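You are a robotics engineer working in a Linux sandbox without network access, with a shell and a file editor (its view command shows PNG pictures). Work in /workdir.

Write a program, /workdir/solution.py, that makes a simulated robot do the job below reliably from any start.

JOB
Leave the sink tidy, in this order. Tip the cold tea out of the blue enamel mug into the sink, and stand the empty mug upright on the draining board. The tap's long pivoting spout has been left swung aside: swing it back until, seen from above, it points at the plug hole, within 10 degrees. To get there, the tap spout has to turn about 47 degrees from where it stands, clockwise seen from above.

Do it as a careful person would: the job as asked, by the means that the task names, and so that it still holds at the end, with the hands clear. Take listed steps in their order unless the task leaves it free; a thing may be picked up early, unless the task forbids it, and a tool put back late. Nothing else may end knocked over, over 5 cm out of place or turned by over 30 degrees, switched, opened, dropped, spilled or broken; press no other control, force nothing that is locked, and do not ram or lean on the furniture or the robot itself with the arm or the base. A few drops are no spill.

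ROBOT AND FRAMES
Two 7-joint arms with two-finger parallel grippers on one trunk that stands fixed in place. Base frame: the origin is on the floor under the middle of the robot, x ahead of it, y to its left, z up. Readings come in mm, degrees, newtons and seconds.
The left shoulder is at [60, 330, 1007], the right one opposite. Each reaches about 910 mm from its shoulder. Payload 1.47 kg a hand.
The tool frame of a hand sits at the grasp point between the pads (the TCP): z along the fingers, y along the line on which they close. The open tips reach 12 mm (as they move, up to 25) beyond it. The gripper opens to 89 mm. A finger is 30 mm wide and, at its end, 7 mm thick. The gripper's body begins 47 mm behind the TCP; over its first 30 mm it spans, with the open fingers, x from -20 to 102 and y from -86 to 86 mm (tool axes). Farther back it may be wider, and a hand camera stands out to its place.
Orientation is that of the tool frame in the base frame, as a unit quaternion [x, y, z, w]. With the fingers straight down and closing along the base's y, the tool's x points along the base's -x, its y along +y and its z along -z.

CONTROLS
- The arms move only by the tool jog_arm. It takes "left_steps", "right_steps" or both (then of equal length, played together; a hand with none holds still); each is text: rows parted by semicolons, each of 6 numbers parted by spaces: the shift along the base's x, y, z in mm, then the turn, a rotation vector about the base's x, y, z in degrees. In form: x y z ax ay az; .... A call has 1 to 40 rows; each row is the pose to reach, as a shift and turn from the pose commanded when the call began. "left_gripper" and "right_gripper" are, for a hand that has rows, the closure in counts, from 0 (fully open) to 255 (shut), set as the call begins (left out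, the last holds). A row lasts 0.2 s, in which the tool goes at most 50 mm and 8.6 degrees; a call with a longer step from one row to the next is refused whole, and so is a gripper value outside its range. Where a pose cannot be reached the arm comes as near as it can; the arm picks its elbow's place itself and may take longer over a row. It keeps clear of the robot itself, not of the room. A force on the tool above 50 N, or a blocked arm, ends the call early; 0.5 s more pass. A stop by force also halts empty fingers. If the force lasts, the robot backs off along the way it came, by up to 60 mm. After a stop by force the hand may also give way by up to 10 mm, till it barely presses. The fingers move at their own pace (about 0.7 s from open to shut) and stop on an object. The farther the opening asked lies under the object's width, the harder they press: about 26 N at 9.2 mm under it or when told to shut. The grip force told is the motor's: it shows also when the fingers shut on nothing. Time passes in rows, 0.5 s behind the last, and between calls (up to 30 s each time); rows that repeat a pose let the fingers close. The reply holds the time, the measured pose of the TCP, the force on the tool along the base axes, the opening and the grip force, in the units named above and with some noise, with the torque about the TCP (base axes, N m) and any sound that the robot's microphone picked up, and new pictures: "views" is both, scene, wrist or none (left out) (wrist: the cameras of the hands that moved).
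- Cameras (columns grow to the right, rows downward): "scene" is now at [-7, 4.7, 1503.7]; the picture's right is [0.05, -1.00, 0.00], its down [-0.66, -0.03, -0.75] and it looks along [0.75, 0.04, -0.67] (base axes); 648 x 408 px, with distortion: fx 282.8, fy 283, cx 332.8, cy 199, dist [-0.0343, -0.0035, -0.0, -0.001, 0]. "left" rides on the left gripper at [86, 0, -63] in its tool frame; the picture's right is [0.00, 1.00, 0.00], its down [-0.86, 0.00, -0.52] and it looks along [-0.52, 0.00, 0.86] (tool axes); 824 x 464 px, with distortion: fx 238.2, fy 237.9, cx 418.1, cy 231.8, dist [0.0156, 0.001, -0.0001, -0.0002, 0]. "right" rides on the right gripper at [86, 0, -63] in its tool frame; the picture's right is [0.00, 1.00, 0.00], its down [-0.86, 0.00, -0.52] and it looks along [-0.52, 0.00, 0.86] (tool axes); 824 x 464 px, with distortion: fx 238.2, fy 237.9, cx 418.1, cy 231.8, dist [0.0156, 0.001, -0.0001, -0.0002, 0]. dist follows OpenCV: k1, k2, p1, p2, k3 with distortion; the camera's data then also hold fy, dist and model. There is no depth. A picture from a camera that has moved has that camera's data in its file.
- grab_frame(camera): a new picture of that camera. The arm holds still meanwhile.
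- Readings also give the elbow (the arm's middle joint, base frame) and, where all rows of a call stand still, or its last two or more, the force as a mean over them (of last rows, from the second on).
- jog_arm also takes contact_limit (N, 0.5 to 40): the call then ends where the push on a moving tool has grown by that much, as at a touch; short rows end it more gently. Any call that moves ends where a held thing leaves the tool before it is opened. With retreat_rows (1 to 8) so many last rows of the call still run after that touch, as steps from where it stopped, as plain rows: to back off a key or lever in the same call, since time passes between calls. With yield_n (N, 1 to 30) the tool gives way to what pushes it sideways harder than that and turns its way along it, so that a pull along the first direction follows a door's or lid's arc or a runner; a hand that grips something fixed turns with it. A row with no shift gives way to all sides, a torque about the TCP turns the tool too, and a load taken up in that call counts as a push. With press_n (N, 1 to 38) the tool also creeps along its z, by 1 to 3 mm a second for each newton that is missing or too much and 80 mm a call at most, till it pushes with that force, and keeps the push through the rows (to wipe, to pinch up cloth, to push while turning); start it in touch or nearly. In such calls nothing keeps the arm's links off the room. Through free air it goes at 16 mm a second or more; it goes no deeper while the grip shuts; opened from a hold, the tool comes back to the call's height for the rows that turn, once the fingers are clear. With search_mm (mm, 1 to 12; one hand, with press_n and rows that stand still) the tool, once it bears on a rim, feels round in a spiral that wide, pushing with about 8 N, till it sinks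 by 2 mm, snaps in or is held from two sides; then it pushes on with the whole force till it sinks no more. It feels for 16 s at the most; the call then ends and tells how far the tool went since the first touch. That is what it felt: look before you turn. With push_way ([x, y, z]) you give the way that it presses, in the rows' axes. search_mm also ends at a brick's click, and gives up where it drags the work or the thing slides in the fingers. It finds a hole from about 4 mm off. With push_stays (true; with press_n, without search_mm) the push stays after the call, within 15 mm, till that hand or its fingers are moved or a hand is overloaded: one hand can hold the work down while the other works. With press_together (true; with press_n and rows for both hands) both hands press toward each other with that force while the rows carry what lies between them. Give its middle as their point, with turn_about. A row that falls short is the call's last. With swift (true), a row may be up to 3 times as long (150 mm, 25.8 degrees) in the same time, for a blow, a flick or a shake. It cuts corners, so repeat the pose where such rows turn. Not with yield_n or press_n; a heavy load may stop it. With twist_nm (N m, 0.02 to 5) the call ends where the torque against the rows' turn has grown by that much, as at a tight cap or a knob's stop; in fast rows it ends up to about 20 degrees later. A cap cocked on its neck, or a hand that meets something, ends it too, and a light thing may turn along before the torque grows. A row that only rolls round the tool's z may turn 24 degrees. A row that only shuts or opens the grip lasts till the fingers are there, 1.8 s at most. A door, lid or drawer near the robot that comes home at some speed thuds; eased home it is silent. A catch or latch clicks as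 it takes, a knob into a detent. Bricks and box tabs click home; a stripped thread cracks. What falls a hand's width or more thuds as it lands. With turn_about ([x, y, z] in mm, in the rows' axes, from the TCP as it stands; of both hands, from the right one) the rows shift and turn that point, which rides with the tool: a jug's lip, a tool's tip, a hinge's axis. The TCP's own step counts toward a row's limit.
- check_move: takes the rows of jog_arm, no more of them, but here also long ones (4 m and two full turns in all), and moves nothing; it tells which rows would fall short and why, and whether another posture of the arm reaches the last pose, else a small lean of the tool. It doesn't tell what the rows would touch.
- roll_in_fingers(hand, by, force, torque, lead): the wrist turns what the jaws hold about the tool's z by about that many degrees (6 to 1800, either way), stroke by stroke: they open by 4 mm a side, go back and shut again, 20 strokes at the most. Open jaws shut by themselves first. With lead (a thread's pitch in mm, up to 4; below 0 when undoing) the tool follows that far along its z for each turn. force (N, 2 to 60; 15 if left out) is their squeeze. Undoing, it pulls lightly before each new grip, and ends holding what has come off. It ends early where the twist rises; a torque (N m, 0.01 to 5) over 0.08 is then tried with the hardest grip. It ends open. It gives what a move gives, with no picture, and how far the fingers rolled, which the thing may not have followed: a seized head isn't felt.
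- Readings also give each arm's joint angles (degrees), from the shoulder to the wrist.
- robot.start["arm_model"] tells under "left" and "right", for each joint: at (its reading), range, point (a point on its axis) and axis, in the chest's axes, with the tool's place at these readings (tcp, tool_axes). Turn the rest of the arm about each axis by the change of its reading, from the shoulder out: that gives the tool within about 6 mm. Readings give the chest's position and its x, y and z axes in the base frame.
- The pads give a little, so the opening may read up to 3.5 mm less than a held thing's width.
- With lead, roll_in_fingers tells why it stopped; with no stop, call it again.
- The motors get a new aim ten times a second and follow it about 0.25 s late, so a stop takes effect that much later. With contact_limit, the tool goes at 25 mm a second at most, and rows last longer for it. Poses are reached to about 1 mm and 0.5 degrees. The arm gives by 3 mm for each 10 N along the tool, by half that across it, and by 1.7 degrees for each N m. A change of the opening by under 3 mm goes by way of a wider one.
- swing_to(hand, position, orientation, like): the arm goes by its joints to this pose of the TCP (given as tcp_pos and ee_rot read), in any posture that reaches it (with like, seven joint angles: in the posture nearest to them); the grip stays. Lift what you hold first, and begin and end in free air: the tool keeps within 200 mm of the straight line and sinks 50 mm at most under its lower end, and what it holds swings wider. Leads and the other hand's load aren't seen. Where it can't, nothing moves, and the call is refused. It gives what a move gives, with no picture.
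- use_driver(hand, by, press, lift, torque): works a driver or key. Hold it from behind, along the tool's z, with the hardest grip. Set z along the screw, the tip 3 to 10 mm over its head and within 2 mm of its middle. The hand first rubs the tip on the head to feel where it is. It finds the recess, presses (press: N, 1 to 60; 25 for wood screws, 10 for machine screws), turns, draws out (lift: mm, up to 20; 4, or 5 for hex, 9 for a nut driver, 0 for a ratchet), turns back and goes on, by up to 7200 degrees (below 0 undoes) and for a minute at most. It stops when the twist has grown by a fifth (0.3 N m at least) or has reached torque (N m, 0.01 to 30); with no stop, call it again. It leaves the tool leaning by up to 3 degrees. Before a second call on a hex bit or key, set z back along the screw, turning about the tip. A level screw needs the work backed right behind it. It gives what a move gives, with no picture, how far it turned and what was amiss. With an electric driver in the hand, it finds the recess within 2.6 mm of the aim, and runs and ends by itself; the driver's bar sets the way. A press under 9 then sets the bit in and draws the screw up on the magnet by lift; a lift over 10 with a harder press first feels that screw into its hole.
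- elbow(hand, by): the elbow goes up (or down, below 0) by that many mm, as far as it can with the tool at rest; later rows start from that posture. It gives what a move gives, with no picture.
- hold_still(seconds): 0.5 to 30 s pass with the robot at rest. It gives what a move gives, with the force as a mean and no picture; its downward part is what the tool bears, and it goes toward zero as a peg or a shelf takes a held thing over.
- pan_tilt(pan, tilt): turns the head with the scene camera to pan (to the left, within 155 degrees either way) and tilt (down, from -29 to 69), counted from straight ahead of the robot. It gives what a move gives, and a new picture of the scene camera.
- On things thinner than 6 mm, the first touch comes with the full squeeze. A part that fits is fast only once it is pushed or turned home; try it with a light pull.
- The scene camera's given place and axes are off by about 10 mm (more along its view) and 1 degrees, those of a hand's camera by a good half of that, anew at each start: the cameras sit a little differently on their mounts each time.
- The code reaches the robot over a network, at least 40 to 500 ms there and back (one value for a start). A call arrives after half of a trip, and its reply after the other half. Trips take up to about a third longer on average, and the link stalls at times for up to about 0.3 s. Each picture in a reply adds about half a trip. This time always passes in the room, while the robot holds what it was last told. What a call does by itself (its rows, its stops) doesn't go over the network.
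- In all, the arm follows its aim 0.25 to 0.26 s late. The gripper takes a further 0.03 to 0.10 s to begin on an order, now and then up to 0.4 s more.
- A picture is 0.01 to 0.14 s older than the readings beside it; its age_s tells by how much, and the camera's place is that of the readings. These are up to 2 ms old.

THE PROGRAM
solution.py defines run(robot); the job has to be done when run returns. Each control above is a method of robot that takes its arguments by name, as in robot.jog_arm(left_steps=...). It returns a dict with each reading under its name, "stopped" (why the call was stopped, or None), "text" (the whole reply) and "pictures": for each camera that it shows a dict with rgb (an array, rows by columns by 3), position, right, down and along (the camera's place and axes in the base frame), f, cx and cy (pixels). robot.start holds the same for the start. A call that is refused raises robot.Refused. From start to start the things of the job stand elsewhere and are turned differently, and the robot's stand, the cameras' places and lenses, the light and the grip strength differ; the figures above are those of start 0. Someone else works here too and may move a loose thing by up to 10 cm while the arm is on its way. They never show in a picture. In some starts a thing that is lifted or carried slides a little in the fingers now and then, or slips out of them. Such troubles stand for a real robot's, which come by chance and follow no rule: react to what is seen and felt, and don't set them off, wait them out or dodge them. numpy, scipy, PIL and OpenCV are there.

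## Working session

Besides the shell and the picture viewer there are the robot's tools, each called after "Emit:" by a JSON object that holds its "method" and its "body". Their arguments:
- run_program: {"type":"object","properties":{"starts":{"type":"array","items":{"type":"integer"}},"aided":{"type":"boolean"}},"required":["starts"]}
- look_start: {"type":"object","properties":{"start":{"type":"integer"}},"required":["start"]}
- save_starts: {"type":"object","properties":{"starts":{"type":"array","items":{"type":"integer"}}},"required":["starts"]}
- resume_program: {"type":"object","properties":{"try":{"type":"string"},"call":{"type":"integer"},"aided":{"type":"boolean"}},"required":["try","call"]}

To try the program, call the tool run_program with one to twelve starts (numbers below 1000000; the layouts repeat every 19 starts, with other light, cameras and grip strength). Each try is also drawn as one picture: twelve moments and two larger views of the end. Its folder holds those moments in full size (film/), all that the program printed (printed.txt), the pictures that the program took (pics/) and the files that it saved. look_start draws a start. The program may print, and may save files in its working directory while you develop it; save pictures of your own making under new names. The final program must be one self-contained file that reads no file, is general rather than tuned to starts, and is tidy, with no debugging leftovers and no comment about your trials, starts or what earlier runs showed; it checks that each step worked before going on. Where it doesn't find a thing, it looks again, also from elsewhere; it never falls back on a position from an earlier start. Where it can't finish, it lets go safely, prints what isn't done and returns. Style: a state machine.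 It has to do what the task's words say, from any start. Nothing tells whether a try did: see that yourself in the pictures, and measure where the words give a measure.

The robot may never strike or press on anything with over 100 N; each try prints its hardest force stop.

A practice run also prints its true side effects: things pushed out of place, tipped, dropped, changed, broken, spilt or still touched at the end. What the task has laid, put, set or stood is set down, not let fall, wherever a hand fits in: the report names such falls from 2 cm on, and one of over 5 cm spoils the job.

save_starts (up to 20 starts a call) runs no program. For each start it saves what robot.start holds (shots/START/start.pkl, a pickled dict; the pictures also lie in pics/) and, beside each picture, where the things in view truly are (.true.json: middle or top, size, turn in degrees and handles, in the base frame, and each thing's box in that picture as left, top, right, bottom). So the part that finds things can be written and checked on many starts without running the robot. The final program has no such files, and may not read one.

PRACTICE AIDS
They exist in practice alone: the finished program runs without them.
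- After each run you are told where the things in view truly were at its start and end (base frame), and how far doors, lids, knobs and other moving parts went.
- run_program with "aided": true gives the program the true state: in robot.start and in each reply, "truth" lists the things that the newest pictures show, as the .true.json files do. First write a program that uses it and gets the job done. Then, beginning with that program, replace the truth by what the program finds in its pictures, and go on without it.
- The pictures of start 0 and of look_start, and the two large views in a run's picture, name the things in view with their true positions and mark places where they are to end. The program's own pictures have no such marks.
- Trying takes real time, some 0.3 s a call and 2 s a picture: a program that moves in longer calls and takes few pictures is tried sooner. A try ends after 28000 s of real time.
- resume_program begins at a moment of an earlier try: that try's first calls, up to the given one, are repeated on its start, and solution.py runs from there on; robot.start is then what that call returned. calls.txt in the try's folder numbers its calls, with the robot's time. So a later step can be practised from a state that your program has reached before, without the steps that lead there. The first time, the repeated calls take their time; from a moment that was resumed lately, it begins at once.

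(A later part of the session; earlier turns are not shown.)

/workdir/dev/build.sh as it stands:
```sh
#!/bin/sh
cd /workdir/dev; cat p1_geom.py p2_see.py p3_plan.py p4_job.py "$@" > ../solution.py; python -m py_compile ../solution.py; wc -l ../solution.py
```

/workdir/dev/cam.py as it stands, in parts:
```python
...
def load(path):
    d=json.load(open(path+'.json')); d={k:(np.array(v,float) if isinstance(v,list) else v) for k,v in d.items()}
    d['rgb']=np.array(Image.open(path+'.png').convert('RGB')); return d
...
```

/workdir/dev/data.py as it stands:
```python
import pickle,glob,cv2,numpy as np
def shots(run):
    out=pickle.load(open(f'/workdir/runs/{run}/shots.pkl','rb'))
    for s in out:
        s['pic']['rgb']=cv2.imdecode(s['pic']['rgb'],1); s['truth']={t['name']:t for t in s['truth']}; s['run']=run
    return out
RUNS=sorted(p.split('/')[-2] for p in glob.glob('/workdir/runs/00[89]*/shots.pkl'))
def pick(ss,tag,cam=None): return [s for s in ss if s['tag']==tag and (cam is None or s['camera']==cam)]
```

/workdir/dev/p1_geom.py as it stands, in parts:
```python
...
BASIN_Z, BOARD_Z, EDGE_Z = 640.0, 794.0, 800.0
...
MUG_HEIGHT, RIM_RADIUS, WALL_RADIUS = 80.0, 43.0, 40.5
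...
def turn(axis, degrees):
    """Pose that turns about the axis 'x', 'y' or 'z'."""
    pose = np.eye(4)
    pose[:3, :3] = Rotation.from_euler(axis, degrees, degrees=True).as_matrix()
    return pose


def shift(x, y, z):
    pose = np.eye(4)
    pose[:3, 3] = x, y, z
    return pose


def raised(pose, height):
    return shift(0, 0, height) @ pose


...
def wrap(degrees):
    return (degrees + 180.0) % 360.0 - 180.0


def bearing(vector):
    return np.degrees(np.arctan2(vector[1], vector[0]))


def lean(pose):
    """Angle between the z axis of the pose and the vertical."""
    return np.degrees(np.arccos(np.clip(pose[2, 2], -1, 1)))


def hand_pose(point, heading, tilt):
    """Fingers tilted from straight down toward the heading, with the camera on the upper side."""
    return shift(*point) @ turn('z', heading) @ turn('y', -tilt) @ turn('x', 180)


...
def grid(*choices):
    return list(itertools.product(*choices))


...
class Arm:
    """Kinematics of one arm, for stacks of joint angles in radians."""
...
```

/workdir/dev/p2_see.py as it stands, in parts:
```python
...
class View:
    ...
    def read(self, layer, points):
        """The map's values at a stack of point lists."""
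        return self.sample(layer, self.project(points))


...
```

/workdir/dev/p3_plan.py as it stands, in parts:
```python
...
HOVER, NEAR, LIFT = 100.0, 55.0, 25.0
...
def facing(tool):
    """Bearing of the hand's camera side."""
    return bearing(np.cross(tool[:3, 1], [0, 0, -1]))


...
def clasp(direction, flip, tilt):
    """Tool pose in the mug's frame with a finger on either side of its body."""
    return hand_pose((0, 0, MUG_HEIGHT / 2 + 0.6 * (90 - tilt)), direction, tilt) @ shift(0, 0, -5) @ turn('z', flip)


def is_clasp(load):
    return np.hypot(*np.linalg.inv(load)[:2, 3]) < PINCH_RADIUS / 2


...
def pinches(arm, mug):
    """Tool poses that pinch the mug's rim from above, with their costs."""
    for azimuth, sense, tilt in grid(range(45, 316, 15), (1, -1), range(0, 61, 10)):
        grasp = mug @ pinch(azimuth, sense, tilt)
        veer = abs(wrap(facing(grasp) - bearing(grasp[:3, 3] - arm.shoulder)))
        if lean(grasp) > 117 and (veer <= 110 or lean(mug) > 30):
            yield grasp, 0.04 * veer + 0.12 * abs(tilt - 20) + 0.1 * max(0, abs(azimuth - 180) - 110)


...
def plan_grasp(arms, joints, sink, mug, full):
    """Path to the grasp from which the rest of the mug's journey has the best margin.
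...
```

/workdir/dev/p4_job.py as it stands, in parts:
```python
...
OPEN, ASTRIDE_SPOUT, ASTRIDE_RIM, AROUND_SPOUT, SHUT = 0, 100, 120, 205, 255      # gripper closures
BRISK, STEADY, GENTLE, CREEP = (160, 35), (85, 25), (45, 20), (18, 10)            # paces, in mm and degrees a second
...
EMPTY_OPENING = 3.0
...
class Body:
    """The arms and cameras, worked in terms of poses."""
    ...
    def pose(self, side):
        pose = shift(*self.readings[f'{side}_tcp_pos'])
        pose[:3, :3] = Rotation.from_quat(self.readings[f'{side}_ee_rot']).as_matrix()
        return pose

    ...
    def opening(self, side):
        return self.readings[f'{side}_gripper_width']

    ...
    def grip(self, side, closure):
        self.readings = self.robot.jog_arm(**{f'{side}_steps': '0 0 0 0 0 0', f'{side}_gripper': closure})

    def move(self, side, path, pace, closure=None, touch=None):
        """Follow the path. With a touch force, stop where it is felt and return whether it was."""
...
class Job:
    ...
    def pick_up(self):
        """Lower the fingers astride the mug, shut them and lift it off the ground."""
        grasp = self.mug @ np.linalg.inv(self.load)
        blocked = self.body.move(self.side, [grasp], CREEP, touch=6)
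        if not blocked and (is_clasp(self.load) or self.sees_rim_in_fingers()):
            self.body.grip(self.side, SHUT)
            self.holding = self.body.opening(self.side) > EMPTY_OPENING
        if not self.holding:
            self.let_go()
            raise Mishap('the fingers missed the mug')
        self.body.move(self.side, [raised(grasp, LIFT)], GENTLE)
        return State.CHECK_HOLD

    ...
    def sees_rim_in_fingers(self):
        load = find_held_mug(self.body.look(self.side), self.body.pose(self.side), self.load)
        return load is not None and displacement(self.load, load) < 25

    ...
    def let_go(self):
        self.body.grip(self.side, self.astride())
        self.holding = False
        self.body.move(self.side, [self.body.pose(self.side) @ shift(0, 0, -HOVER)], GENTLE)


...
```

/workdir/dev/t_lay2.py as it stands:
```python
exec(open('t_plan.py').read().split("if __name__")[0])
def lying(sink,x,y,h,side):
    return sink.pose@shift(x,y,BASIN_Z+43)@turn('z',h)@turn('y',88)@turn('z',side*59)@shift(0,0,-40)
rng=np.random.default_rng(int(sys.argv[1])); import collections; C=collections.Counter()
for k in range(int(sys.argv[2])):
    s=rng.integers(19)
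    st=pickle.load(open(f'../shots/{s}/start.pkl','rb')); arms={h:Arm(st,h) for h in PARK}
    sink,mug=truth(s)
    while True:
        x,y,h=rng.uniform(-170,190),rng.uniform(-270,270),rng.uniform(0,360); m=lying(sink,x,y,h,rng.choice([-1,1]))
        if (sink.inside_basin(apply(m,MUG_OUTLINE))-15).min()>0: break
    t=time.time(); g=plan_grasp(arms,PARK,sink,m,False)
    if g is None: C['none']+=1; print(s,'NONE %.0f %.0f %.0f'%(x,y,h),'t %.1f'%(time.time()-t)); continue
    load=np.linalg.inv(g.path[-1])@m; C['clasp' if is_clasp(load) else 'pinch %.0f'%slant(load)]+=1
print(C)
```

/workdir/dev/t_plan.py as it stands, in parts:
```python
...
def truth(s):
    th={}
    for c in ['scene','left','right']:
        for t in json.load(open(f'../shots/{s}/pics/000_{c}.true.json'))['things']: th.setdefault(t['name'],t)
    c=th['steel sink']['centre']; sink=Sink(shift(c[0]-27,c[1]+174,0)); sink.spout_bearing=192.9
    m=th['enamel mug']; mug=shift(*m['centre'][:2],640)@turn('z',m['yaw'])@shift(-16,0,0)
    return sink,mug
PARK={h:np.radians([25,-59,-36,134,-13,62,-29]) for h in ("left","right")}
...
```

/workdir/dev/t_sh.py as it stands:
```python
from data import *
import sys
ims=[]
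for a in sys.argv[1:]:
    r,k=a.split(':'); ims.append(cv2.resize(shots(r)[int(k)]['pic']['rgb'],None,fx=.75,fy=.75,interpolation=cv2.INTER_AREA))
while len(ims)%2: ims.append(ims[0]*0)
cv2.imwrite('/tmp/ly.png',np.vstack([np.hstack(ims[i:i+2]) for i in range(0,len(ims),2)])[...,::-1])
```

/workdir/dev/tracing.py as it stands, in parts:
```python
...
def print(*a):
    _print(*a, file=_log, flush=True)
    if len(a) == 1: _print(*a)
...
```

View /tmp/ly.png

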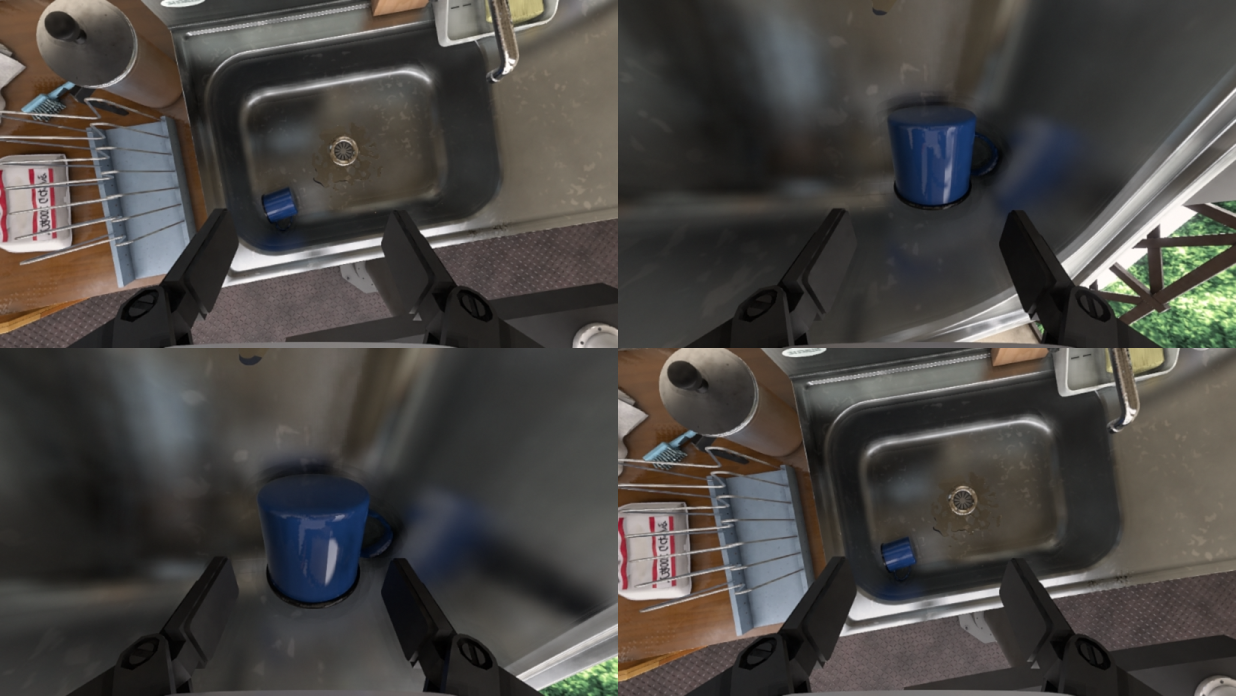

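```bash
cd /workdir/dev; export OMP_NUM_THREADS=1; cat > t_lay3.py <<'E'
exec(open('t_plan.py').read().split("if __name__")[0])
def lying(sink,x,y,h,roll):
    return sink.pose@shift(x,y,BASIN_Z+43)@turn('z',h)@turn('y',88)@turn('z',roll)@shift(0,0,-40)
s=10
st=pickle.load(open(f'../shots/{s}/start.pkl','rb')); arms={h:Arm(st,h) for h in PARK}
sink,mug=truth(s)
for LIM in (140,130,125):
  def clasps(arm, mug):
    for direction, flip, tilt in grid(range(-65, 66, 10), (0, 180), range(60, 121, 10)):
        grasp = mug @ clasp(direction, flip, tilt)
        if lean(grasp) > LIM:
            yield grasp, 0.2 * (180 - lean(grasp)) + 0.02 * abs(wrap(facing(grasp) - bearing(grasp[:3, 3] - arm.shoulder)))
  for roll in (60,75,90,105):
    m=lying(sink,-115,169,99,roll); g=plan_grasp(arms,PARK,sink,m,False)
    print(LIM,roll,round(bearing(m[:3,0])),g and (g.side,round(g.margin),round(lean(g.path[-1]))))
E
python t_lay3.py
```

```text
140 60 -172 ('left', 20, 175)
140 75 -172 ('left', 18, 156)
140 90 -171 ('left', 12, 154)
140 105 -170 None
130 60 -172 ('left', 20, 175)
130 75 -172 ('left', 18, 156)
130 90 -171 ('left', 12, 154)
130 105 -170 None
125 60 -172 ('left', 20, 175)
125 75 -172 ('left', 18, 156)
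125 90 -171 ('left', 12, 154)
125 105 -170 None
```

```bash
cd /workdir/dev; export OMP_NUM_THREADS=1; python - <<'E'
s=open('p3_plan.py').read()
s=s.replace('''    """Tool pose in the mug's frame with a finger on either side of its body."""
    return hand_pose((0, 0, MUG_HEIGHT / 2 + 0.6 * (90 - tilt)), direction, tilt) @ shift(0, 0, -5) @ turn('z', flip)
''','''    """Tool pose in the mug's frame with a finger on either side of its body, stopping short of the handle."""
    short = np.interp(abs(direction), (65, 85), (5, 12))
    return hand_pose((0, 0, MUG_HEIGHT / 2 + 0.6 * (90 - tilt)), direction, tilt) @ shift(0, 0, -short) @ turn('z', flip)
''')
s=s.replace("grid(range(-65, 66, 10), (0, 180), range(60, 121, 10))","grid(range(-85, 86, 10), (0, 180), range(60, 121, 10))")
s=s.replace('''            yield grasp, 0.2 * (180 - lean(grasp)) + 0.02 * abs(wrap(facing(grasp) - bearing(grasp[:3, 3] - arm.shoulder)))
''','''            veer = abs(wrap(facing(grasp) - bearing(grasp[:3, 3] - arm.shoulder)))
            yield grasp, 0.02 * veer + 0.2 * (180 - lean(grasp)) + 0.4 * max(0, abs(direction) - 55)
''')
open('p3_plan.py','w').write(s)
s=open('p4_job.py').read()
old=s[s.index("        grasp = self.mug @ np.linalg.inv(self.load)\n        blocked"):s.index("        if not self.holding:\n            self.let_go()")]
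new='''        blocked = self.body.move(self.side, [self.mug @ np.linalg.inv(self.load)], CREEP, touch=6)
        if is_clasp(self.load) or (not blocked and self.sees_rim_in_fingers()):
            self.body.grip(self.side, SHUT)
            self.holding = self.body.opening(self.side) > EMPTY_OPENING
'''
s=s.replace(old,new)
s=s.replace("self.body.move(self.side, [raised(grasp, LIFT)], GENTLE)","self.body.move(self.side, [raised(self.body.pose(self.side), LIFT)], GENTLE)")
open('p4_job.py','w').write(s)
E
sed -i '/for LIM in/,/yield grasp/d; s/^  for roll/for roll/; s/print(LIM,/print(/' t_lay3.py; python t_lay3.py; sed -i 's/side\*59/side*rng.choice([59,59,75,95])/' t_lay2.py; (python t_lay2.py 1 40 & python t_lay2.py 2 40; wait); ./build.sh tracing.py resume.py
```

```text
60 -172 ('left', 20, 175)
75 -172 ('left', 18, 156)
90 -171 ('left', 19, 165)
105 -170 ('left', 20, 160)
Counter({'clasp': 20, 'pinch 50': 9, 'pinch 60': 8, 'pinch 40': 3})
9 NONE 128 -210 21 t 0.2
Counter({'clasp': 18, 'pinch 60': 8, 'pinch 50': 7, 'pinch 40': 6, 'none': 1})
1226 ../solution.py
```

Emit:
{"method": "resume_program", "body": {"try": "020_start10", "call": 38, "aided": true}}

```text
start 10: the program ran to its end; ended at 183 s after 38 calls; force stops 0; side effects: mug tipped; mug was dropped, not set down; picture: runs/022_start10/film.png
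truly, at the start (base frame, mm): enamel mug middle [539.0, 13.0, 680.0], turned -165.0 degrees; steel sink middle [697.0, 25.0, 762.0], turned -90.0 degrees; draining board top [625.0, -305.0, 794.0], turned -90.0 degrees; tap spout middle [795.0, 42.0, 961.0], turned to 40.0 degrees (shut 0.0, open 40.0)
truly, at the end (base frame, mm): enamel mug middle [533.0, 406.0, 684.0], turned -170.0 degrees; steel sink middle [697.0, 25.0, 762.0], turned -90.0 degrees; draining board top [625.0, -305.0, 794.0], turned -90.0 degrees; tap spout middle [795.0, 42.0, 961.0], turned to 40.0 degrees (shut 0.0, open 40.0)
truly, parts that move: tap spout turns from 0 (shut) to 40 (open) degrees: 40 at the start, 40 to 40 on the way, 40 at the end; tap lever turns from 0 (shut) to 80 (open) degrees: -0 at the start, -0 to -0 on the way, -0 at the end
The mug is not as it was seen before.
REACH: there is no room to grip the mug
The mug is not as it was seen before.
REACH: there is no room to grip the mug
The mug is not as it was seen before.
REACH: there is no room to grip the mug
Not done: standing it on the draining board; swinging the spout over the plug hole.
```

```bash
cd /workdir/runs/022_start10; cat trace.txt | cut -c1-200
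```

```text
  87.0 == SURVEY
       truth [533.0, 406.0, 684.0] -170.0 88
       truth [533.0, 406.0, 684.0] -170.0 88
       find_mount_error #1 [-0.3 -1.7  6. ] [0.7] cpu 0.3
       truth [533.0, 406.0, 684.0] -170.0 88
       truth [533.0, 406.0, 684.0] -170.0 88
       find_mount_error #3 [2.5 3.  1.8] [0.89] cpu 0.3
       find_sink #3 [646.4 182. ] 0.4 [1.6] cpu 0.2
       truth [533.0, 406.0, 684.0] -170.0 88
       find_sink #4 [669.5 204.6] -0.8 [1.14] cpu 0.1
       find_spout #4 193.4 off 47.8  cpu 0.0
 101.9 == FIND_MUG
       truth [533.0, 406.0, 684.0] -170.0 88
       find_mug #5 [545.8 433.7 676.2] local [-164.   206.1  681.6] handle 98 lean 88 axis 9 [0.39, 1.15, 0.14, 0.05] cpu 1.6
 105.7 == REACH
       plan_grasp #5 left margin 9 slant 60 facing 9  cpu 0.9
       truth [533.0, 406.0, 684.0] -170.0 88
       find_mug #6 [503.6 414.1 684.4] local [-146.5  170.4  681.6] handle -171 lean 88 axis 99 [0.4, 0.73, -0.24, 0.1] cpu 1.6
The mug is not as it was seen before.
 115.7 == REACH
       plan_grasp #6 None  cpu 0.7
REACH: there is no room to grip the mug
 123.6 == RECOVER
 126.2 == FIND_MUG
       truth [533.0, 406.0, 684.0] -170.0 88
       find_mug #7 [546.4 434.9 677.5] local [-163.6  207.2  681.6] handle 98 lean 88 axis 9 [0.39, 1.18, 0.16, 0.06] cpu 1.5
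 129.1 == REACH
       plan_grasp #7 left margin 9 slant 60 facing 8  cpu 0.9
       truth [533.0, 406.0, 684.0] -170.0 88
       find_mug #8 [510.6 422.9 680.2] local [-149.   174.9  681.6] handle 175 lean 88 axis 85 [0.41, 0.69, -0.23, 0.12] cpu 1.4
The mug is not as it was seen before.
 139.4 == REACH
       plan_grasp #8 None  cpu 1.1
REACH: there is no room to grip the mug
 147.1 == RECOVER
 150.0 == FIND_MUG
       truth [533.0, 406.0, 684.0] -170.0 88
       find_mug #9 [546.3 434.1 675. ] local [-164.   207.6  681.6] handle 97 lean 88 axis 8 [0.38, 1.14, 0.14, 0.06] cpu 1.7
 153.6 == REACH
       plan_grasp #9 left margin 10 slant 60 facing 8  cpu 0.6
       truth [533.0, 406.0, 684.0] -170.0 88
       find_mug #10 [507.2 408.8 684.4] local [-139.2  167.5  681.6] handle -165 lean 88 axis 105 [0.4, 0.71, -0.23, 0.1] cpu 1.5
The mug is not as it was seen before.
 163.3 == REACH
       plan_grasp #10 None  cpu 0.6
REACH: there is no room to grip the mug
 171.9 == RECOVER
 174.3 == FIND_MUG
       truth [533.0, 406.0, 684.0] -170.0 88
       find_mug #11 [545.8 433.7 676.2] local [-164.1  206.2  681.6] handle 98 lean 88 axis 9 [0.39, 1.15, 0.15, 0.06] cpu 1.6
 178.0 == RETIRE
Not done: standing it on the draining board; swinging the spout over the plug hole.
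```

```bash
cd /workdir/dev; export OMP_NUM_THREADS=1; cat t_ly4.py; cat t_ly3.py; python t_sh.py 022_start10:5 022_start10:6
```

```text
from t_see import *
ims=[]
for a in sys.argv[1:]:
    r,k=a.split(':'); s=shots(r)[int(k)]; v=V(s)
    m=find_mug(v,Sink(s['sink']),s['mug'] if s['tag']=='reach' else None); img=draw(v,m) if m is not None else v.picture['rgb'].copy()
    tr=s['truth'].get('enamel mug'); ctr=np.array(tr['centre']) if tr else m[:3,3]
    c=v.project(ctr).astype(int); h=int(np.clip(238*110/np.linalg.norm(v.position-ctr),50,200)); x0,y0=np.clip(c[0]-h,0,824-2*h),np.clip(c[1]-h,0,464-2*h)
    ims.append(np.vstack([cv2.resize(i[y0:y0+2*h,x0:x0+2*h],(300,300),interpolation=cv2.INTER_CUBIC) for i in (v.picture['rgb'],img)]))
cv2.imwrite('/tmp/ly.png',np.hstack(ims)[...,::-1])
from t_see import *
for r in sys.argv[1:]:
    ss=shots(r); seen=set()
    for i,s in enumerate(ss):
        m=s['truth'].get('enamel mug')
        if not m or m['tilt']<45 or s['sink'] is None or s['tag'] not in('find_mug','reach'): continue
        key=(s['camera'],*np.round(s['tool'][:3,3]/40),*np.round(np.array(m['centre'])/20))
        if key in seen: continue
        seen.add(key); v=V(s); S=Sink(s['sink']); P=tlying(m)
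        t=time.time(); val,Q=best_lying_mug(v,S,SURFACES[0],shift(3,-4,0)@s['mug'] if s['tag']=='reach' else None); t=time.time()-t; up=best_upright_mug(v,S,SURFACES[0],None)[0]
        d=apply(Q,[[0,0,40]])[0]-apply(P,[[0,0,40]])[0]; ax=P[:3,2]
        hs=handle_fit(v,P[None])
        print(r,i,s['tag'],s['camera'],'true %.2f'%(mug_fit(v,P[None])[0]+.3*side_fit(v,P[None])[0]),'dist %.0f val %.2f (fit %.2f side %.2f) up %.2f | along %.1f across %.1f axis %.0f handle %.0f'%(np.linalg.norm(v.position-m['centre']),val,mug_fit(v,Q[None])[0],side_fit(v,Q[None])[0],up,d@ax,np.cross(ax,d)[2],wrap(bearing(Q[:3,2])-bearing(ax)),np.degrees(np.arccos(Q[:3,0]@P[:3,0]))),np.round(hs*100),'t %.1f'%t)
```

View /tmp/ly.png

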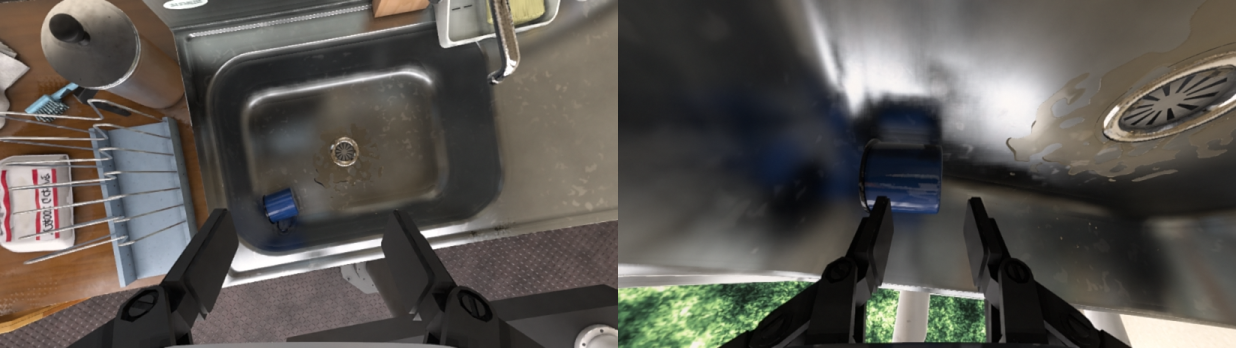

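```bash
cd /workdir/dev; export OMP_NUM_THREADS=1; cat > slide.py <<'E'


# ---- development only: let the mug slide once in the first lift, to practise the regrip
_move3 = Body.move; _slid = []
def move(self, side, path, pace, closure=None, touch=None):
    if _state == 'pick_up' and _job.holding and not _slid:
        _slid.append(1); print('       SLIDE')
        self.grip(side, 205); _move3(self, side, [raised(self.pose(side), 16)], pace); self.grip(side, 255)
    return _move3(self, side, path, pace, closure, touch)
Body.move = move
E
./build.sh tracing.py slide.py
```

```text
1224 ../solution.py
```

Emit:
{"method": "run_program", "body": {"starts": [1,6,12], "aided": true}}

```text
start 1: the program ran to its end; ended at 178 s after 79 calls; force stops 0; side effects: none; picture: runs/023_start1/film.png
truly, at the start (base frame, mm): enamel mug middle [678.0, 94.0, 680.0], turned -14.0 degrees; steel sink middle [647.0, 75.0, 762.0], turned -90.0 degrees; draining board top [575.0, -255.0, 794.0], turned -90.0 degrees; tap spout middle [745.0, 92.0, 961.0], turned to 40.0 degrees (shut 0.0, open 40.0)
truly, at the end (base frame, mm): enamel mug middle [555.0, -258.0, 834.0], turned -12.0 degrees; steel sink middle [647.0, 75.0, 762.0], turned -90.0 degrees; draining board top [575.0, -255.0, 794.0], turned -90.0 degrees; tap spout middle [757.0, 158.0, 961.0], turned to -6.7 degrees (shut 0.0, open 40.0)
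truly, parts that move: tap spout turns from 0 (shut) to 40 (open) degrees: 40 at the start, -6.7 to 40.2 on the way, -6.7 at the end; tap lever turns from 0 (shut) to 80 (open) degrees: -0 at the start, -0 to -0 on the way, -0 at the end; sink drawer slides from 0 (shut) to 330 (open) mm: 0 at the start, 0 to 0 on the way, 0 at the end; hand gel pump slides from 0 (shut) to 12 (open) mm: -0 at the start, -0 to -0 on the way, -0 at the end; foam soap pump slides from 0 (shut) to 14 (open) mm: -0 at the start, -0 to -0 on the way, -0 at the end
       SLIDE
The mug slid as it was lifted.
The sink is tidy.

start 6: the program ran to its end; ended at 181 s after 76 calls; force stops 0; side effects: none; picture: runs/023_start6/film.png
truly, at the start (base frame, mm): enamel mug middle [657.0, -30.0, 680.0], turned -32.0 degrees; steel sink middle [647.0, -25.0, 762.0], turned -90.0 degrees; draining board top [575.0, -355.0, 794.0], turned -90.0 degrees; tap spout middle [745.0, -8.0, 961.0], turned to 40.0 degrees (shut 0.0, open 40.0)
truly, at the end (base frame, mm): enamel mug middle [589.0, -370.0, 834.0], turned -50.0 degrees; steel sink middle [647.0, -25.0, 762.0], turned -90.0 degrees; draining board top [575.0, -355.0, 794.0], turned -90.0 degrees; tap spout middle [756.0, 57.0, 961.0], turned to -5.4 degrees (shut 0.0, open 40.0)
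truly, parts that move: tap spout turns from 0 (shut) to 40 (open) degrees: 40 at the start, -5.4 to 40 on the way, -5.4 at the end; tap lever turns from 0 (shut) to 80 (open) degrees: -0 at the start, -0 to -0 on the way, -0 at the end; sink drawer slides from 0 (shut) to 330 (open) mm: 0 at the start, 0 to 0 on the way, 0 at the end; centre sink door turns from 0 (shut) to 100 (open) degrees: 0 at the start, 0 to 0 on the way, 0 at the end; hand gel pump slides from 0 (shut) to 12 (open) mm: -0 at the start, -0 to -0 on the way, -0 at the end; foam soap pump slides from 0 (shut) to 14 (open) mm: -0 at the start, -0 to -0 on the way, -0 at the end
       SLIDE
The mug slid as it was lifted.
The sink is tidy.

start 12: the program ran to its end; ended at 173 s after 78 calls; force stops 0; side effects: none; picture: runs/023_start12/film.png
truly, at the start (base frame, mm): enamel mug middle [519.0, 118.0, 680.0], turned 164.0 degrees; steel sink middle [647.0, 75.0, 762.0], turned -90.0 degrees; draining board top [575.0, -255.0, 794.0], turned -90.0 degrees; tap spout middle [745.0, 92.0, 961.0], turned to 40.0 degrees (shut 0.0, open 40.0)
truly, at the end (base frame, mm): enamel mug middle [561.0, -240.0, 834.0], turned 115.0 degrees; steel sink middle [647.0, 75.0, 762.0], turned -90.0 degrees; draining board top [575.0, -255.0, 794.0], turned -90.0 degrees; tap spout middle [755.0, 155.0, 961.0], turned to -4.0 degrees (shut 0.0, open 40.0)
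truly, parts that move: tap spout turns from 0 (shut) to 40 (open) degrees: 40 at the start, -4 to 40 on the way, -4 at the end; tap lever turns from 0 (shut) to 80 (open) degrees: -0 at the start, -0 to -0 on the way, -0 at the end; sink drawer slides from 0 (shut) to 330 (open) mm: 0 at the start, 0 to 0 on the way, 0 at the end; centre sink door turns from 0 (shut) to 100 (open) degrees: 0 at the start, 0 to 0 on the way, 0 at the end; hand gel pump slides from 0 (shut) to 12 (open) mm: -0 at the start, -0 to -0 on the way, -0 at the end; foam soap pump slides from 0 (shut) to 14 (open) mm: -0 at the start, -0 to -0 on the way, -0 at the end
       SLIDE
The mug slid as it was lifted.
The sink is tidy.
```

```bash
cd /workdir/runs/023_start1; cat trace.txt | cut -c1-170 | grep -v truth; grep -A12 SLIDE ../023_start12/trace.txt | cut -c1-170
```

```text
   0.0 == SURVEY
       find_mount_error #1 [  4.3   6.6 -11. ] [0.76] cpu 0.3
       find_mount_error #3 [-2.4  3.2  0.2] [0.8] cpu 0.3
       find_sink #3 [651.3 250.5] -0.5 [1.47] cpu 0.2
       find_sink #4 [622.8 248.6] 0.1 [1.02] cpu 0.1
       find_spout #4 193.1 off 46.5  cpu 0.0
  14.0 == FIND_MUG
       find_mug #5 [685.8  95.  680. ] local [  46.8 -151.3  640. ] handle -9 lean 0 axis 0 [0.93, 0.22, 0.16, 0.03] cpu 1.7
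  17.0 == REACH
       plan_grasp #5 left margin 31 slant 20 facing -24  cpu 2.0
       find_mug #6 [680.1  93.5 680. ] local [  41.5 -150.8  640. ] handle -16 lean 0 axis 0 [1.15, 0.11, -0.18, 0.0] cpu 1.5
       find_mug #7 [680.8  95.  680. ] local [  41.9 -150.6  640. ] handle -11 lean 0 axis 0 [1.03, 0.18, -0.19, 0.0] cpu 1.1
  33.5 == PICK_UP
       touch False [681.2 131.  700. ] left [-1.6  0.   0. ] [0.5, 0.1, 0.9]
       find_held_mug #8 [682.   95.1 680.2] lean 1 depth 20 slant 19 moved 3 w 46.8 [0.8] cpu 0.2
       SLIDE
  44.1 == CHECK_HOLD
       find_held_mug #9 [685.5  95.3 681.8] lean 2 depth -0 slant 20 moved 23 w 10.1 [0.86] cpu 0.3
The mug slid as it was lifted.
  44.1 == PUT_BACK
       touch True [681.4 130.6 720.9] left [ -0.5   1.8 -47.7] [-0.2, -0.6, 0.1]
  50.5 == FIND_MUG
       find_mug #10 [694.3  95.9 680. ] local [  55.3 -151.1  640. ] handle -6 lean 0 axis 0 [0.95, 0.22, 0.15, 0.05] cpu 1.2
  59.3 == REACH
       plan_grasp #10 left margin 33 slant 20 facing -21  cpu 2.5
       find_mug #11 [688.   97.3 680. ] local [  48.9 -150.   640. ] handle -5 lean 0 axis 0 [1.15, 0.09, -0.19, 0.0] cpu 1.4
       find_mug #12 [688.7  99.3 680. ] local [  49.5 -149.4  640. ] handle -0 lean 0 axis 0 [1.05, 0.11, -0.2, 0.0] cpu 1.6
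  77.6 == PICK_UP
       touch False [685.5 132.9 700.1] left [ 0.2 -0.  -0.1] [-0.5, 0.4, 0.3]
       find_held_mug #13 [689.9  98.7 679.8] lean 1 depth 19 slant 19 moved 8 w 46.8 [0.82] cpu 0.3
  85.2 == CHECK_HOLD
       find_held_mug #14 [693.1  96.9 705.5] lean 2 depth 21 slant 20 moved 7 w 9.3 [0.93] cpu 0.3
  85.2 == POUR
       find_held_mug #15 [542.1 356.3 750.4] lean 2 depth 20 slant 18 moved 5 w 9.0 [0.96] cpu 0.3
 106.2 == CHECK_HOLD
       find_held_mug #16 [542.8 356.2 751. ] lean 2 depth 20 slant 18 moved 1 w 9.0 [0.91] cpu 0.2
       shows_tea #16 False 0.00  cpu 0.0
 106.2 == STAND_ON_BOARD
       find_held_mug #17 [ 558.1 -263.   875.8] lean 1 depth 20 slant 18 moved 1 w 9.0 [0.91] cpu 0.3
       touch True [ 561.4 -224.9  854.3] left [ -0.9   0.9 -25.8] [-0.2, -0.1, -0.4]
 126.5 == FIND_MUG
       find_mug #18 [ 561.2 -258.9  834. ] local [ -78.2 -503.   794. ] handle -16 lean 0 axis 0 [0.37, -0.05, 1.26, 0.75] cpu 1.5
 134.3 == CHECK_SPOUT
       find_sink #19 [624.8 247.7] 0.2 [1.06] cpu 0.1
       find_spout #19 192.6 off 46.0  cpu 0.0
 137.8 == SWING_SPOUT
       plan_swing #19 left margin 37  cpu 0.2
       touch False [711.2  83.  965.6] left [0.1 0.1 1.1] [0.4, 1.1, -0.5]
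       touch False [728.5 178.5 966.3] left [0.4 0.7 0.5] [-0.4, -0.5, 0.1]
 159.4 == CHECK_SPOUT
       find_sink #20 [623.7 245.9] 0.5 [1.06] cpu 0.1
       find_spout #20 145.8 off -1.1  cpu 0.0
 167.9 == FIND_MUG
       find_mug #21 [ 561.  -259.1  834. ] local [ -82.7 -500.1  794. ] handle -15 lean 0 axis 0 [0.37, -0.05, 1.21, 0.76] cpu 1.6
 174.7 == RETIRE
The sink is tidy.
       SLIDE
  45.4 == CHECK_HOLD
       truth [524.0, 119.0, 682.0] 161.0 6
       find_held_mug #9 [521.3 120.5 679.7] lean 3 depth -2 slant 21 moved 25 w 9.6 [0.88] cpu 0.3
The mug slid as it was lifted.
  45.4 == PUT_BACK
       touch True [559.7  88.  723. ] left [ -0.4  -1.  -49.6] [0.1, 0.7, 2.2]
  52.7 == FIND_MUG
       truth [528.0, 118.0, 680.0] 161.0 0
       find_mug #10 [524.3 121.7 680. ] local [ -77.2 -132.4  640. ] handle 157 lean 0 axis 0 [0.84, 0.22, 0.1, 0.13] cpu 1.3
  60.4 == REACH
       plan_grasp #10 right margin 36 slant 20 facing 37  cpu 2.2
       truth [528.0, 118.0, 680.0] 161.0 0
```

```bash
cd /workdir/dev; ./build.sh tracing.py
```

```text
1214 ../solution.py
```

Emit:
{"method": "run_program", "body": {"starts": [131,132,133,134,135,136,137,138,139,140,141,142]}}

```text
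start 131: the program ran to its end; ended at 174 s after 71 calls; force stops 0; side effects: none; picture: runs/024_start131/film.png
truly, at the start (base frame, mm): enamel mug middle [651.0, 275.0, 680.0], turned 100.0 degrees; steel sink middle [647.0, 25.0, 762.0], turned -90.0 degrees; draining board top [575.0, -305.0, 794.0], turned -90.0 degrees; tap spout middle [745.0, 42.0, 961.0], turned to 40.0 degrees (shut 0.0, open 40.0)
truly, at the end (base frame, mm): enamel mug middle [588.0, -297.0, 834.0], turned 47.0 degrees; steel sink middle [647.0, 25.0, 762.0], turned -90.0 degrees; draining board top [575.0, -305.0, 794.0], turned -90.0 degrees; tap spout middle [756.0, 106.0, 961.0], turned to -5.0 degrees (shut 0.0, open 40.0)
truly, parts that move: tap spout turns from 0 (shut) to 40 (open) degrees: 40 at the start, -5 to 40 on the way, -5 at the end; tap lever turns from 0 (shut) to 80 (open) degrees: -0 at the start, -0 to -0 on the way, -0 at the end; sink drawer slides from 0 (shut) to 330 (open) mm: 0 at the start, 0 to 0 on the way, 0 at the end; centre sink door turns from 0 (shut) to 100 (open) degrees: 0 at the start, 0 to 0 on the way, 0 at the end; hand gel pump slides from 0 (shut) to 12 (open) mm: -0 at the start, -0 to -0 on the way, -0 at the end; foam soap pump slides from 0 (shut) to 14 (open) mm: -0 at the start, -0 to -0 on the way, -0 at the end
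POUR: stopped in row 13 (left hand): the held thing left the tool; the commanded pose is now the measured one
The sink is tidy.

start 132: the program ran to its end; ended at 135 s after 54 calls; force stops 0; side effects: none; picture: runs/024_start132/film.png
truly, at the start (base frame, mm): enamel mug middle [699.0, 184.0, 680.0], turned -4.0 degrees; steel sink middle [647.0, -25.0, 762.0], turned -90.0 degrees; draining board top [575.0, -355.0, 794.0], turned -90.0 degrees; tap spout middle [745.0, -8.0, 961.0], turned to 40.0 degrees (shut 0.0, open 40.0)
truly, at the end (base frame, mm): enamel mug middle [520.0, -307.0, 834.0], turned -72.0 degrees; steel sink middle [647.0, -25.0, 762.0], turned -90.0 degrees; draining board top [575.0, -355.0, 794.0], turned -90.0 degrees; tap spout middle [757.0, 58.0, 961.0], turned to -6.2 degrees (shut 0.0, open 40.0)
truly, parts that move: tap spout turns from 0 (shut) to 40 (open) degrees: 40 at the start, -6.2 to 40 on the way, -6.2 at the end; tap lever turns from 0 (shut) to 80 (open) degrees: -0 at the start, -0 to -0 on the way, -0 at the end; sink drawer slides from 0 (shut) to 330 (open) mm: 0 at the start, 0 to 0 on the way, 0 at the end; hand gel pump slides from 0 (shut) to 12 (open) mm: -0 at the start, -0 to -0 on the way, -0 at the end; foam soap pump slides from 0 (shut) to 14 (open) mm: -0 at the start, -0 to -0 on the way, -0 at the end
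The sink is tidy.

start 133: the program ran to its end; ended at 124 s after 55 calls; force stops 0; side effects: none; picture: runs/024_start133/film.png
truly, at the start (base frame, mm): enamel mug middle [737.0, 24.0, 680.0], turned -168.0 degrees; steel sink middle [647.0, 25.0, 762.0], turned -90.0 degrees; draining board top [575.0, -305.0, 794.0], turned -90.0 degrees; tap spout middle [745.0, 42.0, 961.0], turned to 40.0 degrees (shut 0.0, open 40.0)
truly, at the end (base frame, mm): enamel mug middle [526.0, -258.0, 834.0], turned 145.0 degrees; steel sink middle [647.0, 25.0, 762.0], turned -90.0 degrees; draining board top [575.0, -305.0, 794.0], turned -90.0 degrees; tap spout middle [757.0, 107.0, 961.0], turned to -5.5 degrees (shut 0.0, open 40.0)
truly, parts that move: tap spout turns from 0 (shut) to 40 (open) degrees: 40 at the start, -5.5 to 40 on the way, -5.5 at the end; tap lever turns from 0 (shut) to 80 (open) degrees: -0 at the start, -0 to -0 on the way, -0 at the end; sink drawer slides from 0 (shut) to 330 (open) mm: 0 at the start, 0 to 0 on the way, 0 at the end; hand gel pump slides from 0 (shut) to 12 (open) mm: -0 at the start, -0 to -0 on the way, -0 at the end; foam soap pump slides from 0 (shut) to 14 (open) mm: -0 at the start, -0 to -0 on the way, -0 at the end
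The sink is tidy.

start 134: the program ran to its end; ended at 143 s after 57 calls; force stops 0; side effects: none; picture: runs/024_start134/film.png
truly, at the start (base frame, mm): enamel mug middle [678.0, 94.0, 680.0], turned -14.0 degrees; steel sink middle [647.0, 75.0, 762.0], turned -90.0 degrees; draining board top [575.0, -255.0, 794.0], turned -90.0 degrees; tap spout middle [745.0, 92.0, 961.0], turned to 40.0 degrees (shut 0.0, open 40.0)
truly, at the end (base frame, mm): enamel mug middle [547.0, -233.0, 834.0], turned -41.0 degrees; steel sink middle [647.0, 75.0, 762.0], turned -90.0 degrees; draining board top [575.0, -255.0, 794.0], turned -90.0 degrees; tap spout middle [756.0, 156.0, 961.0], turned to -5.0 degrees (shut 0.0, open 40.0)
truly, parts that move: tap spout turns from 0 (shut) to 40 (open) degrees: 40 at the start, -5 to 40 on the way, -5 at the end; tap lever turns from 0 (shut) to 80 (open) degrees: -0 at the start, -0 to -0 on the way, -0 at the end; sink drawer slides from 0 (shut) to 330 (open) mm: 0 at the start, 0 to 0 on the way, 0 at the end; hand gel pump slides from 0 (shut) to 12 (open) mm: -0 at the start, -0 to -0 on the way, -0 at the end; foam soap pump slides from 0 (shut) to 14 (open) mm: -0 at the start, -0 to -0 on the way, -0 at the end
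The sink is tidy.

start 135: the program ran to its end; ended at 132 s after 54 calls; force stops 0; side effects: none; picture: runs/024_start135/film.png
truly, at the start (base frame, mm): enamel mug middle [483.0, 250.0, 680.0], turned 3.0 degrees; steel sink middle [647.0, 25.0, 762.0], turned -90.0 degrees; draining board top [575.0, -305.0, 794.0], turned -90.0 degrees; tap spout middle [745.0, 42.0, 961.0], turned to 40.0 degrees (shut 0.0, open 40.0)
truly, at the end (base frame, mm): enamel mug middle [589.0, -320.0, 834.0], turned -64.0 degrees; steel sink middle [647.0, 25.0, 762.0], turned -90.0 degrees; draining board top [575.0, -305.0, 794.0], turned -90.0 degrees; tap spout middle [757.0, 107.0, 961.0], turned to -5.9 degrees (shut 0.0, open 40.0)
truly, parts that move: tap spout turns from 0 (shut) to 40 (open) degrees: 40 at the start, -5.9 to 40.1 on the way, -5.9 at the end; tap lever turns from 0 (shut) to 80 (open) degrees: -0 at the start, -0 to -0 on the way, -0 at the end; stickered sink door turns from 0 (shut) to 88 (open) degrees: 0 at the start, 0 to 0 on the way, 0 at the end; centre sink door turns from 0 (shut) to 100 (open) degrees: 0 at the start, 0 to 0 on the way, 0 at the end; sink drawer slides from 0 (shut) to 330 (open) mm: 0 at the start, 0 to 0 on the way, 0 at the end; hand gel pump slides from 0 (shut) to 12 (open) mm: -0 at the start, -0 to -0 on the way, -0 at the end; foam soap pump slides from 0 (shut) to 14 (open) mm: -0 at the start, -0 to -0 on the way, -0 at the end
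The sink is tidy.

start 136: the program ran to its end; ended at 118 s after 54 calls; force stops 0; side effects: none; picture: runs/024_start136/film.png
truly, at the start (base frame, mm): enamel mug middle [553.0, 11.0, 680.0], turned 69.0 degrees; steel sink middle [597.0, 25.0, 762.0], turned -90.0 degrees; draining board top [525.0, -305.0, 794.0], turned -90.0 degrees; tap spout middle [695.0, 42.0, 961.0], turned to 40.0 degrees (shut 0.0, open 40.0)
truly, at the end (base frame, mm): enamel mug middle [532.0, -297.0, 834.0], turned 44.0 degrees; steel sink middle [597.0, 25.0, 762.0], turned -90.0 degrees; draining board top [525.0, -305.0, 794.0], turned -90.0 degrees; tap spout middle [705.0, 105.0, 961.0], turned to -4.0 degrees (shut 0.0, open 40.0)
truly, parts that move: tap spout turns from 0 (shut) to 40 (open) degrees: 40 at the start, -4 to 40 on the way, -4 at the end; tap lever turns from 0 (shut) to 80 (open) degrees: -0 at the start, -0 to -0 on the way, -0 at the end; sink drawer slides from 0 (shut) to 330 (open) mm: 0 at the start, 0 to 0 on the way, 0 at the end; centre sink door turns from 0 (shut) to 100 (open) degrees: 0 at the start, 0 to 0 on the way, 0 at the end; hand gel pump slides from 0 (shut) to 12 (open) mm: -0 at the start, -0 to -0 on the way, -0 at the end; foam soap pump slides from 0 (shut) to 14 (open) mm: -0 at the start, -0 to -0 on the way, -0 at the end
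The sink is tidy.

start 137: the program ran to its end; ended at 123 s after 55 calls; force stops 0; side effects: none; picture: runs/024_start137/film.png
truly, at the start (base frame, mm): enamel mug middle [480.0, 143.0, 680.0], turned 175.0 degrees; steel sink middle [597.0, -25.0, 762.0], turned -90.0 degrees; draining board top [525.0, -355.0, 794.0], turned -90.0 degrees; tap spout middle [695.0, -8.0, 961.0], turned to 40.0 degrees (shut 0.0, open 40.0)
truly, at the end (base frame, mm): enamel mug middle [508.0, -284.0, 834.0], turned 164.0 degrees; steel sink middle [597.0, -25.0, 762.0], turned -90.0 degrees; draining board top [525.0, -355.0, 794.0], turned -90.0 degrees; tap spout middle [706.0, 56.0, 961.0], turned to -4.5 degrees (shut 0.0, open 40.0); hand gel pump middle [814.0, -379.0, 1019.0], slid to -0.0 (shut 0.0, open 12.0)
truly, parts that move: tap spout turns from 0 (shut) to 40 (open) degrees: 40 at the start, -4.5 to 40 on the way, -4.5 at the end; hand gel pump slides from 0 (shut) to 12 (open) mm: -0 at the start, -0 to -0 on the way, -0 at the end; tap lever turns from 0 (shut) to 80 (open) degrees: -0 at the start, -0 to -0 on the way, -0 at the end; stickered sink door turns from 0 (shut) to 88 (open) degrees: 0 at the start, 0 to 0 on the way, 0 at the end; sink drawer slides from 0 (shut) to 330 (open) mm: 0 at the start, 0 to 0 on the way, 0 at the end; foam soap pump slides from 0 (shut) to 14 (open) mm: -0 at the start, -0 to -0 on the way, -0 at the end
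The sink is tidy.

start 138: the program ran to its end; ended at 261 s after 100 calls; force stops 0; side effects: none; picture: runs/024_start138/film.png
truly, at the start (base frame, mm): enamel mug middle [597.0, -73.0, 680.0], turned -59.0 degrees; steel sink middle [647.0, -25.0, 762.0], turned -90.0 degrees; draining board top [575.0, -355.0, 794.0], turned -90.0 degrees; tap spout middle [745.0, -8.0, 961.0], turned to 40.0 degrees (shut 0.0, open 40.0)
truly, at the end (base frame, mm): enamel mug middle [500.0, -293.0, 834.0], turned -136.0 degrees; steel sink middle [647.0, -25.0, 762.0], turned -90.0 degrees; draining board top [575.0, -355.0, 794.0], turned -90.0 degrees; tap spout middle [758.0, 60.0, 961.0], turned to -7.6 degrees (shut 0.0, open 40.0)
truly, parts that move: tap spout turns from 0 (shut) to 40 (open) degrees: 40 at the start, -7.6 to 40 on the way, -7.6 at the end; tap lever turns from 0 (shut) to 80 (open) degrees: -0 at the start, -0 to -0 on the way, -0 at the end; sink drawer slides from 0 (shut) to 330 (open) mm: 0 at the start, 0 to 0 on the way, 0 at the end; centre sink door turns from 0 (shut) to 100 (open) degrees: 0 at the start, 0 to 0 on the way, 0 at the end; hand gel pump slides from 0 (shut) to 12 (open) mm: -0 at the start, -0 to -0 on the way, -0 at the end; foam soap pump slides from 0 (shut) to 14 (open) mm: -0 at the start, -0 to -0 on the way, -0 at the end
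STAND_ON_BOARD: stopped in row 40 (right hand): the held thing left the tool; the commanded pose is now the measured one
The mug needs a new grip.
The mug is not as it was seen before.
The mug is not as it was seen before.
The sink is tidy.

start 139: the program ran to its end; ended at 133 s after 55 calls; force stops 0; side effects: none; picture: runs/024_start139/film.png
truly, at the start (base frame, mm): enamel mug middle [657.0, -30.0, 680.0], turned -32.0 degrees; steel sink middle [647.0, -25.0, 762.0], turned -90.0 degrees; draining board top [575.0, -355.0, 794.0], turned -90.0 degrees; tap spout middle [745.0, -8.0, 961.0], turned to 40.0 degrees (shut 0.0, open 40.0)
truly, at the end (base frame, mm): enamel mug middle [580.0, -372.0, 834.0], turned -75.0 degrees; steel sink middle [647.0, -25.0, 762.0], turned -90.0 degrees; draining board top [575.0, -355.0, 794.0], turned -90.0 degrees; tap spout middle [756.0, 56.0, 961.0], turned to -5.1 degrees (shut 0.0, open 40.0)
truly, parts that move: tap spout turns from 0 (shut) to 40 (open) degrees: 40 at the start, -5.1 to 40 on the way, -5.1 at the end; tap lever turns from 0 (shut) to 80 (open) degrees: -0 at the start, -0 to -0 on the way, -0 at the end; sink drawer slides from 0 (shut) to 330 (open) mm: 0 at the start, 0 to 0 on the way, 0 at the end; centre sink door turns from 0 (shut) to 100 (open) degrees: 0 at the start, 0 to 0 on the way, 0 at the end; hand gel pump slides from 0 (shut) to 12 (open) mm: -0 at the start, -0 to -0 on the way, -0 at the end; foam soap pump slides from 0 (shut) to 14 (open) mm: -0 at the start, -0 to -0 on the way, -0 at the end
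The sink is tidy.

start 140: the program ran to its end; ended at 120 s after 54 calls; force stops 0; side effects: none; picture: runs/024_start140/film.png
truly, at the start (base frame, mm): enamel mug middle [760.0, 299.0, 680.0], turned 70.0 degrees; steel sink middle [697.0, 25.0, 762.0], turned -90.0 degrees; draining board top [625.0, -305.0, 794.0], turned -90.0 degrees; tap spout middle [795.0, 42.0, 961.0], turned to 40.0 degrees (shut 0.0, open 40.0)
truly, at the end (base frame, mm): enamel mug middle [564.0, -235.0, 834.0], turned 9.0 degrees; steel sink middle [697.0, 25.0, 762.0], turned -90.0 degrees; draining board top [625.0, -305.0, 794.0], turned -90.0 degrees; tap spout middle [806.0, 106.0, 961.0], turned to -4.3 degrees (shut 0.0, open 40.0)
truly, parts that move: tap spout turns from 0 (shut) to 40 (open) degrees: 40 at the start, -4.4 to 40.4 on the way, -4.3 at the end; tap lever turns from 0 (shut) to 80 (open) degrees: -0 at the start, -0 to -0 on the way, -0 at the end; sink drawer slides from 0 (shut) to 330 (open) mm: 0 at the start, 0 to 0 on the way, 0 at the end; hand gel pump slides from 0 (shut) to 12 (open) mm: -0 at the start, -0 to -0 on the way, -0 at the end; foam soap pump slides from 0 (shut) to 14 (open) mm: -0 at the start, -0 to -0 on the way, -0 at the end
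The sink is tidy.

start 141: the program ran to its end; ended at 127 s after 55 calls; force stops 0; side effects: none; picture: runs/024_start141/film.png
truly, at the start (base frame, mm): enamel mug middle [717.0, 37.0, 680.0], turned -85.0 degrees; steel sink middle [697.0, -25.0, 762.0], turned -90.0 degrees; draining board top [625.0, -355.0, 794.0], turned -90.0 degrees; tap spout middle [795.0, -8.0, 961.0], turned to 40.0 degrees (shut 0.0, open 40.0)
truly, at the end (base frame, mm): enamel mug middle [631.0, -378.0, 834.0], turned -105.0 degrees; steel sink middle [697.0, -25.0, 762.0], turned -90.0 degrees; draining board top [625.0, -355.0, 794.0], turned -90.0 degrees; tap spout middle [807.0, 58.0, 961.0], turned to -6.6 degrees (shut 0.0, open 40.0)
truly, parts that move: tap spout turns from 0 (shut) to 40 (open) degrees: 40 at the start, -6.6 to 40.3 on the way, -6.6 at the end; tap lever turns from 0 (shut) to 80 (open) degrees: -0 at the start, -0 to -0 on the way, -0 at the end; sink drawer slides from 0 (shut) to 330 (open) mm: 0 at the start, 0 to 0 on the way, 0 at the end; hand gel pump slides from 0 (shut) to 12 (open) mm: -0 at the start, -0 to -0 on the way, -0 at the end; foam soap pump slides from 0 (shut) to 14 (open) mm: -0 at the start, -0 to -0 on the way, -0 at the end
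The sink is tidy.

start 142: the program ran to its end; ended at 131 s after 57 calls; force stops 0; side effects: none; picture: runs/024_start142/film.png
truly, at the start (base frame, mm): enamel mug middle [629.0, 50.0, 680.0], turned 14.0 degrees; steel sink middle [647.0, 25.0, 762.0], turned -90.0 degrees; draining board top [575.0, -305.0, 794.0], turned -90.0 degrees; tap spout middle [745.0, 42.0, 961.0], turned to 40.0 degrees (shut 0.0, open 40.0)
truly, at the end (base frame, mm): enamel mug middle [580.0, -245.0, 834.0], turned -21.0 degrees; steel sink middle [647.0, 25.0, 762.0], turned -90.0 degrees; draining board top [575.0, -305.0, 794.0], turned -90.0 degrees; tap spout middle [755.0, 104.0, 961.0], turned to -3.6 degrees (shut 0.0, open 40.0)
truly, parts that move: tap spout turns from 0 (shut) to 40 (open) degrees: 40 at the start, -3.6 to 40 on the way, -3.6 at the end; tap lever turns from 0 (shut) to 80 (open) degrees: -0 at the start, -0 to -0 on the way, -0 at the end; sink drawer slides from 0 (shut) to 330 (open) mm: 0 at the start, 0 to 0 on the way, 0 at the end; centre sink door turns from 0 (shut) to 100 (open) degrees: 0 at the start, 0 to 0 on the way, 0 at the end; hand gel pump slides from 0 (shut) to 12 (open) mm: -0 at the start, -0 to -0 on the way, -0 at the end; foam soap pump slides from 0 (shut) to 14 (open) mm: -0 at the start, -0 to -0 on the way, -0 at the end
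The sink is tidy.
```

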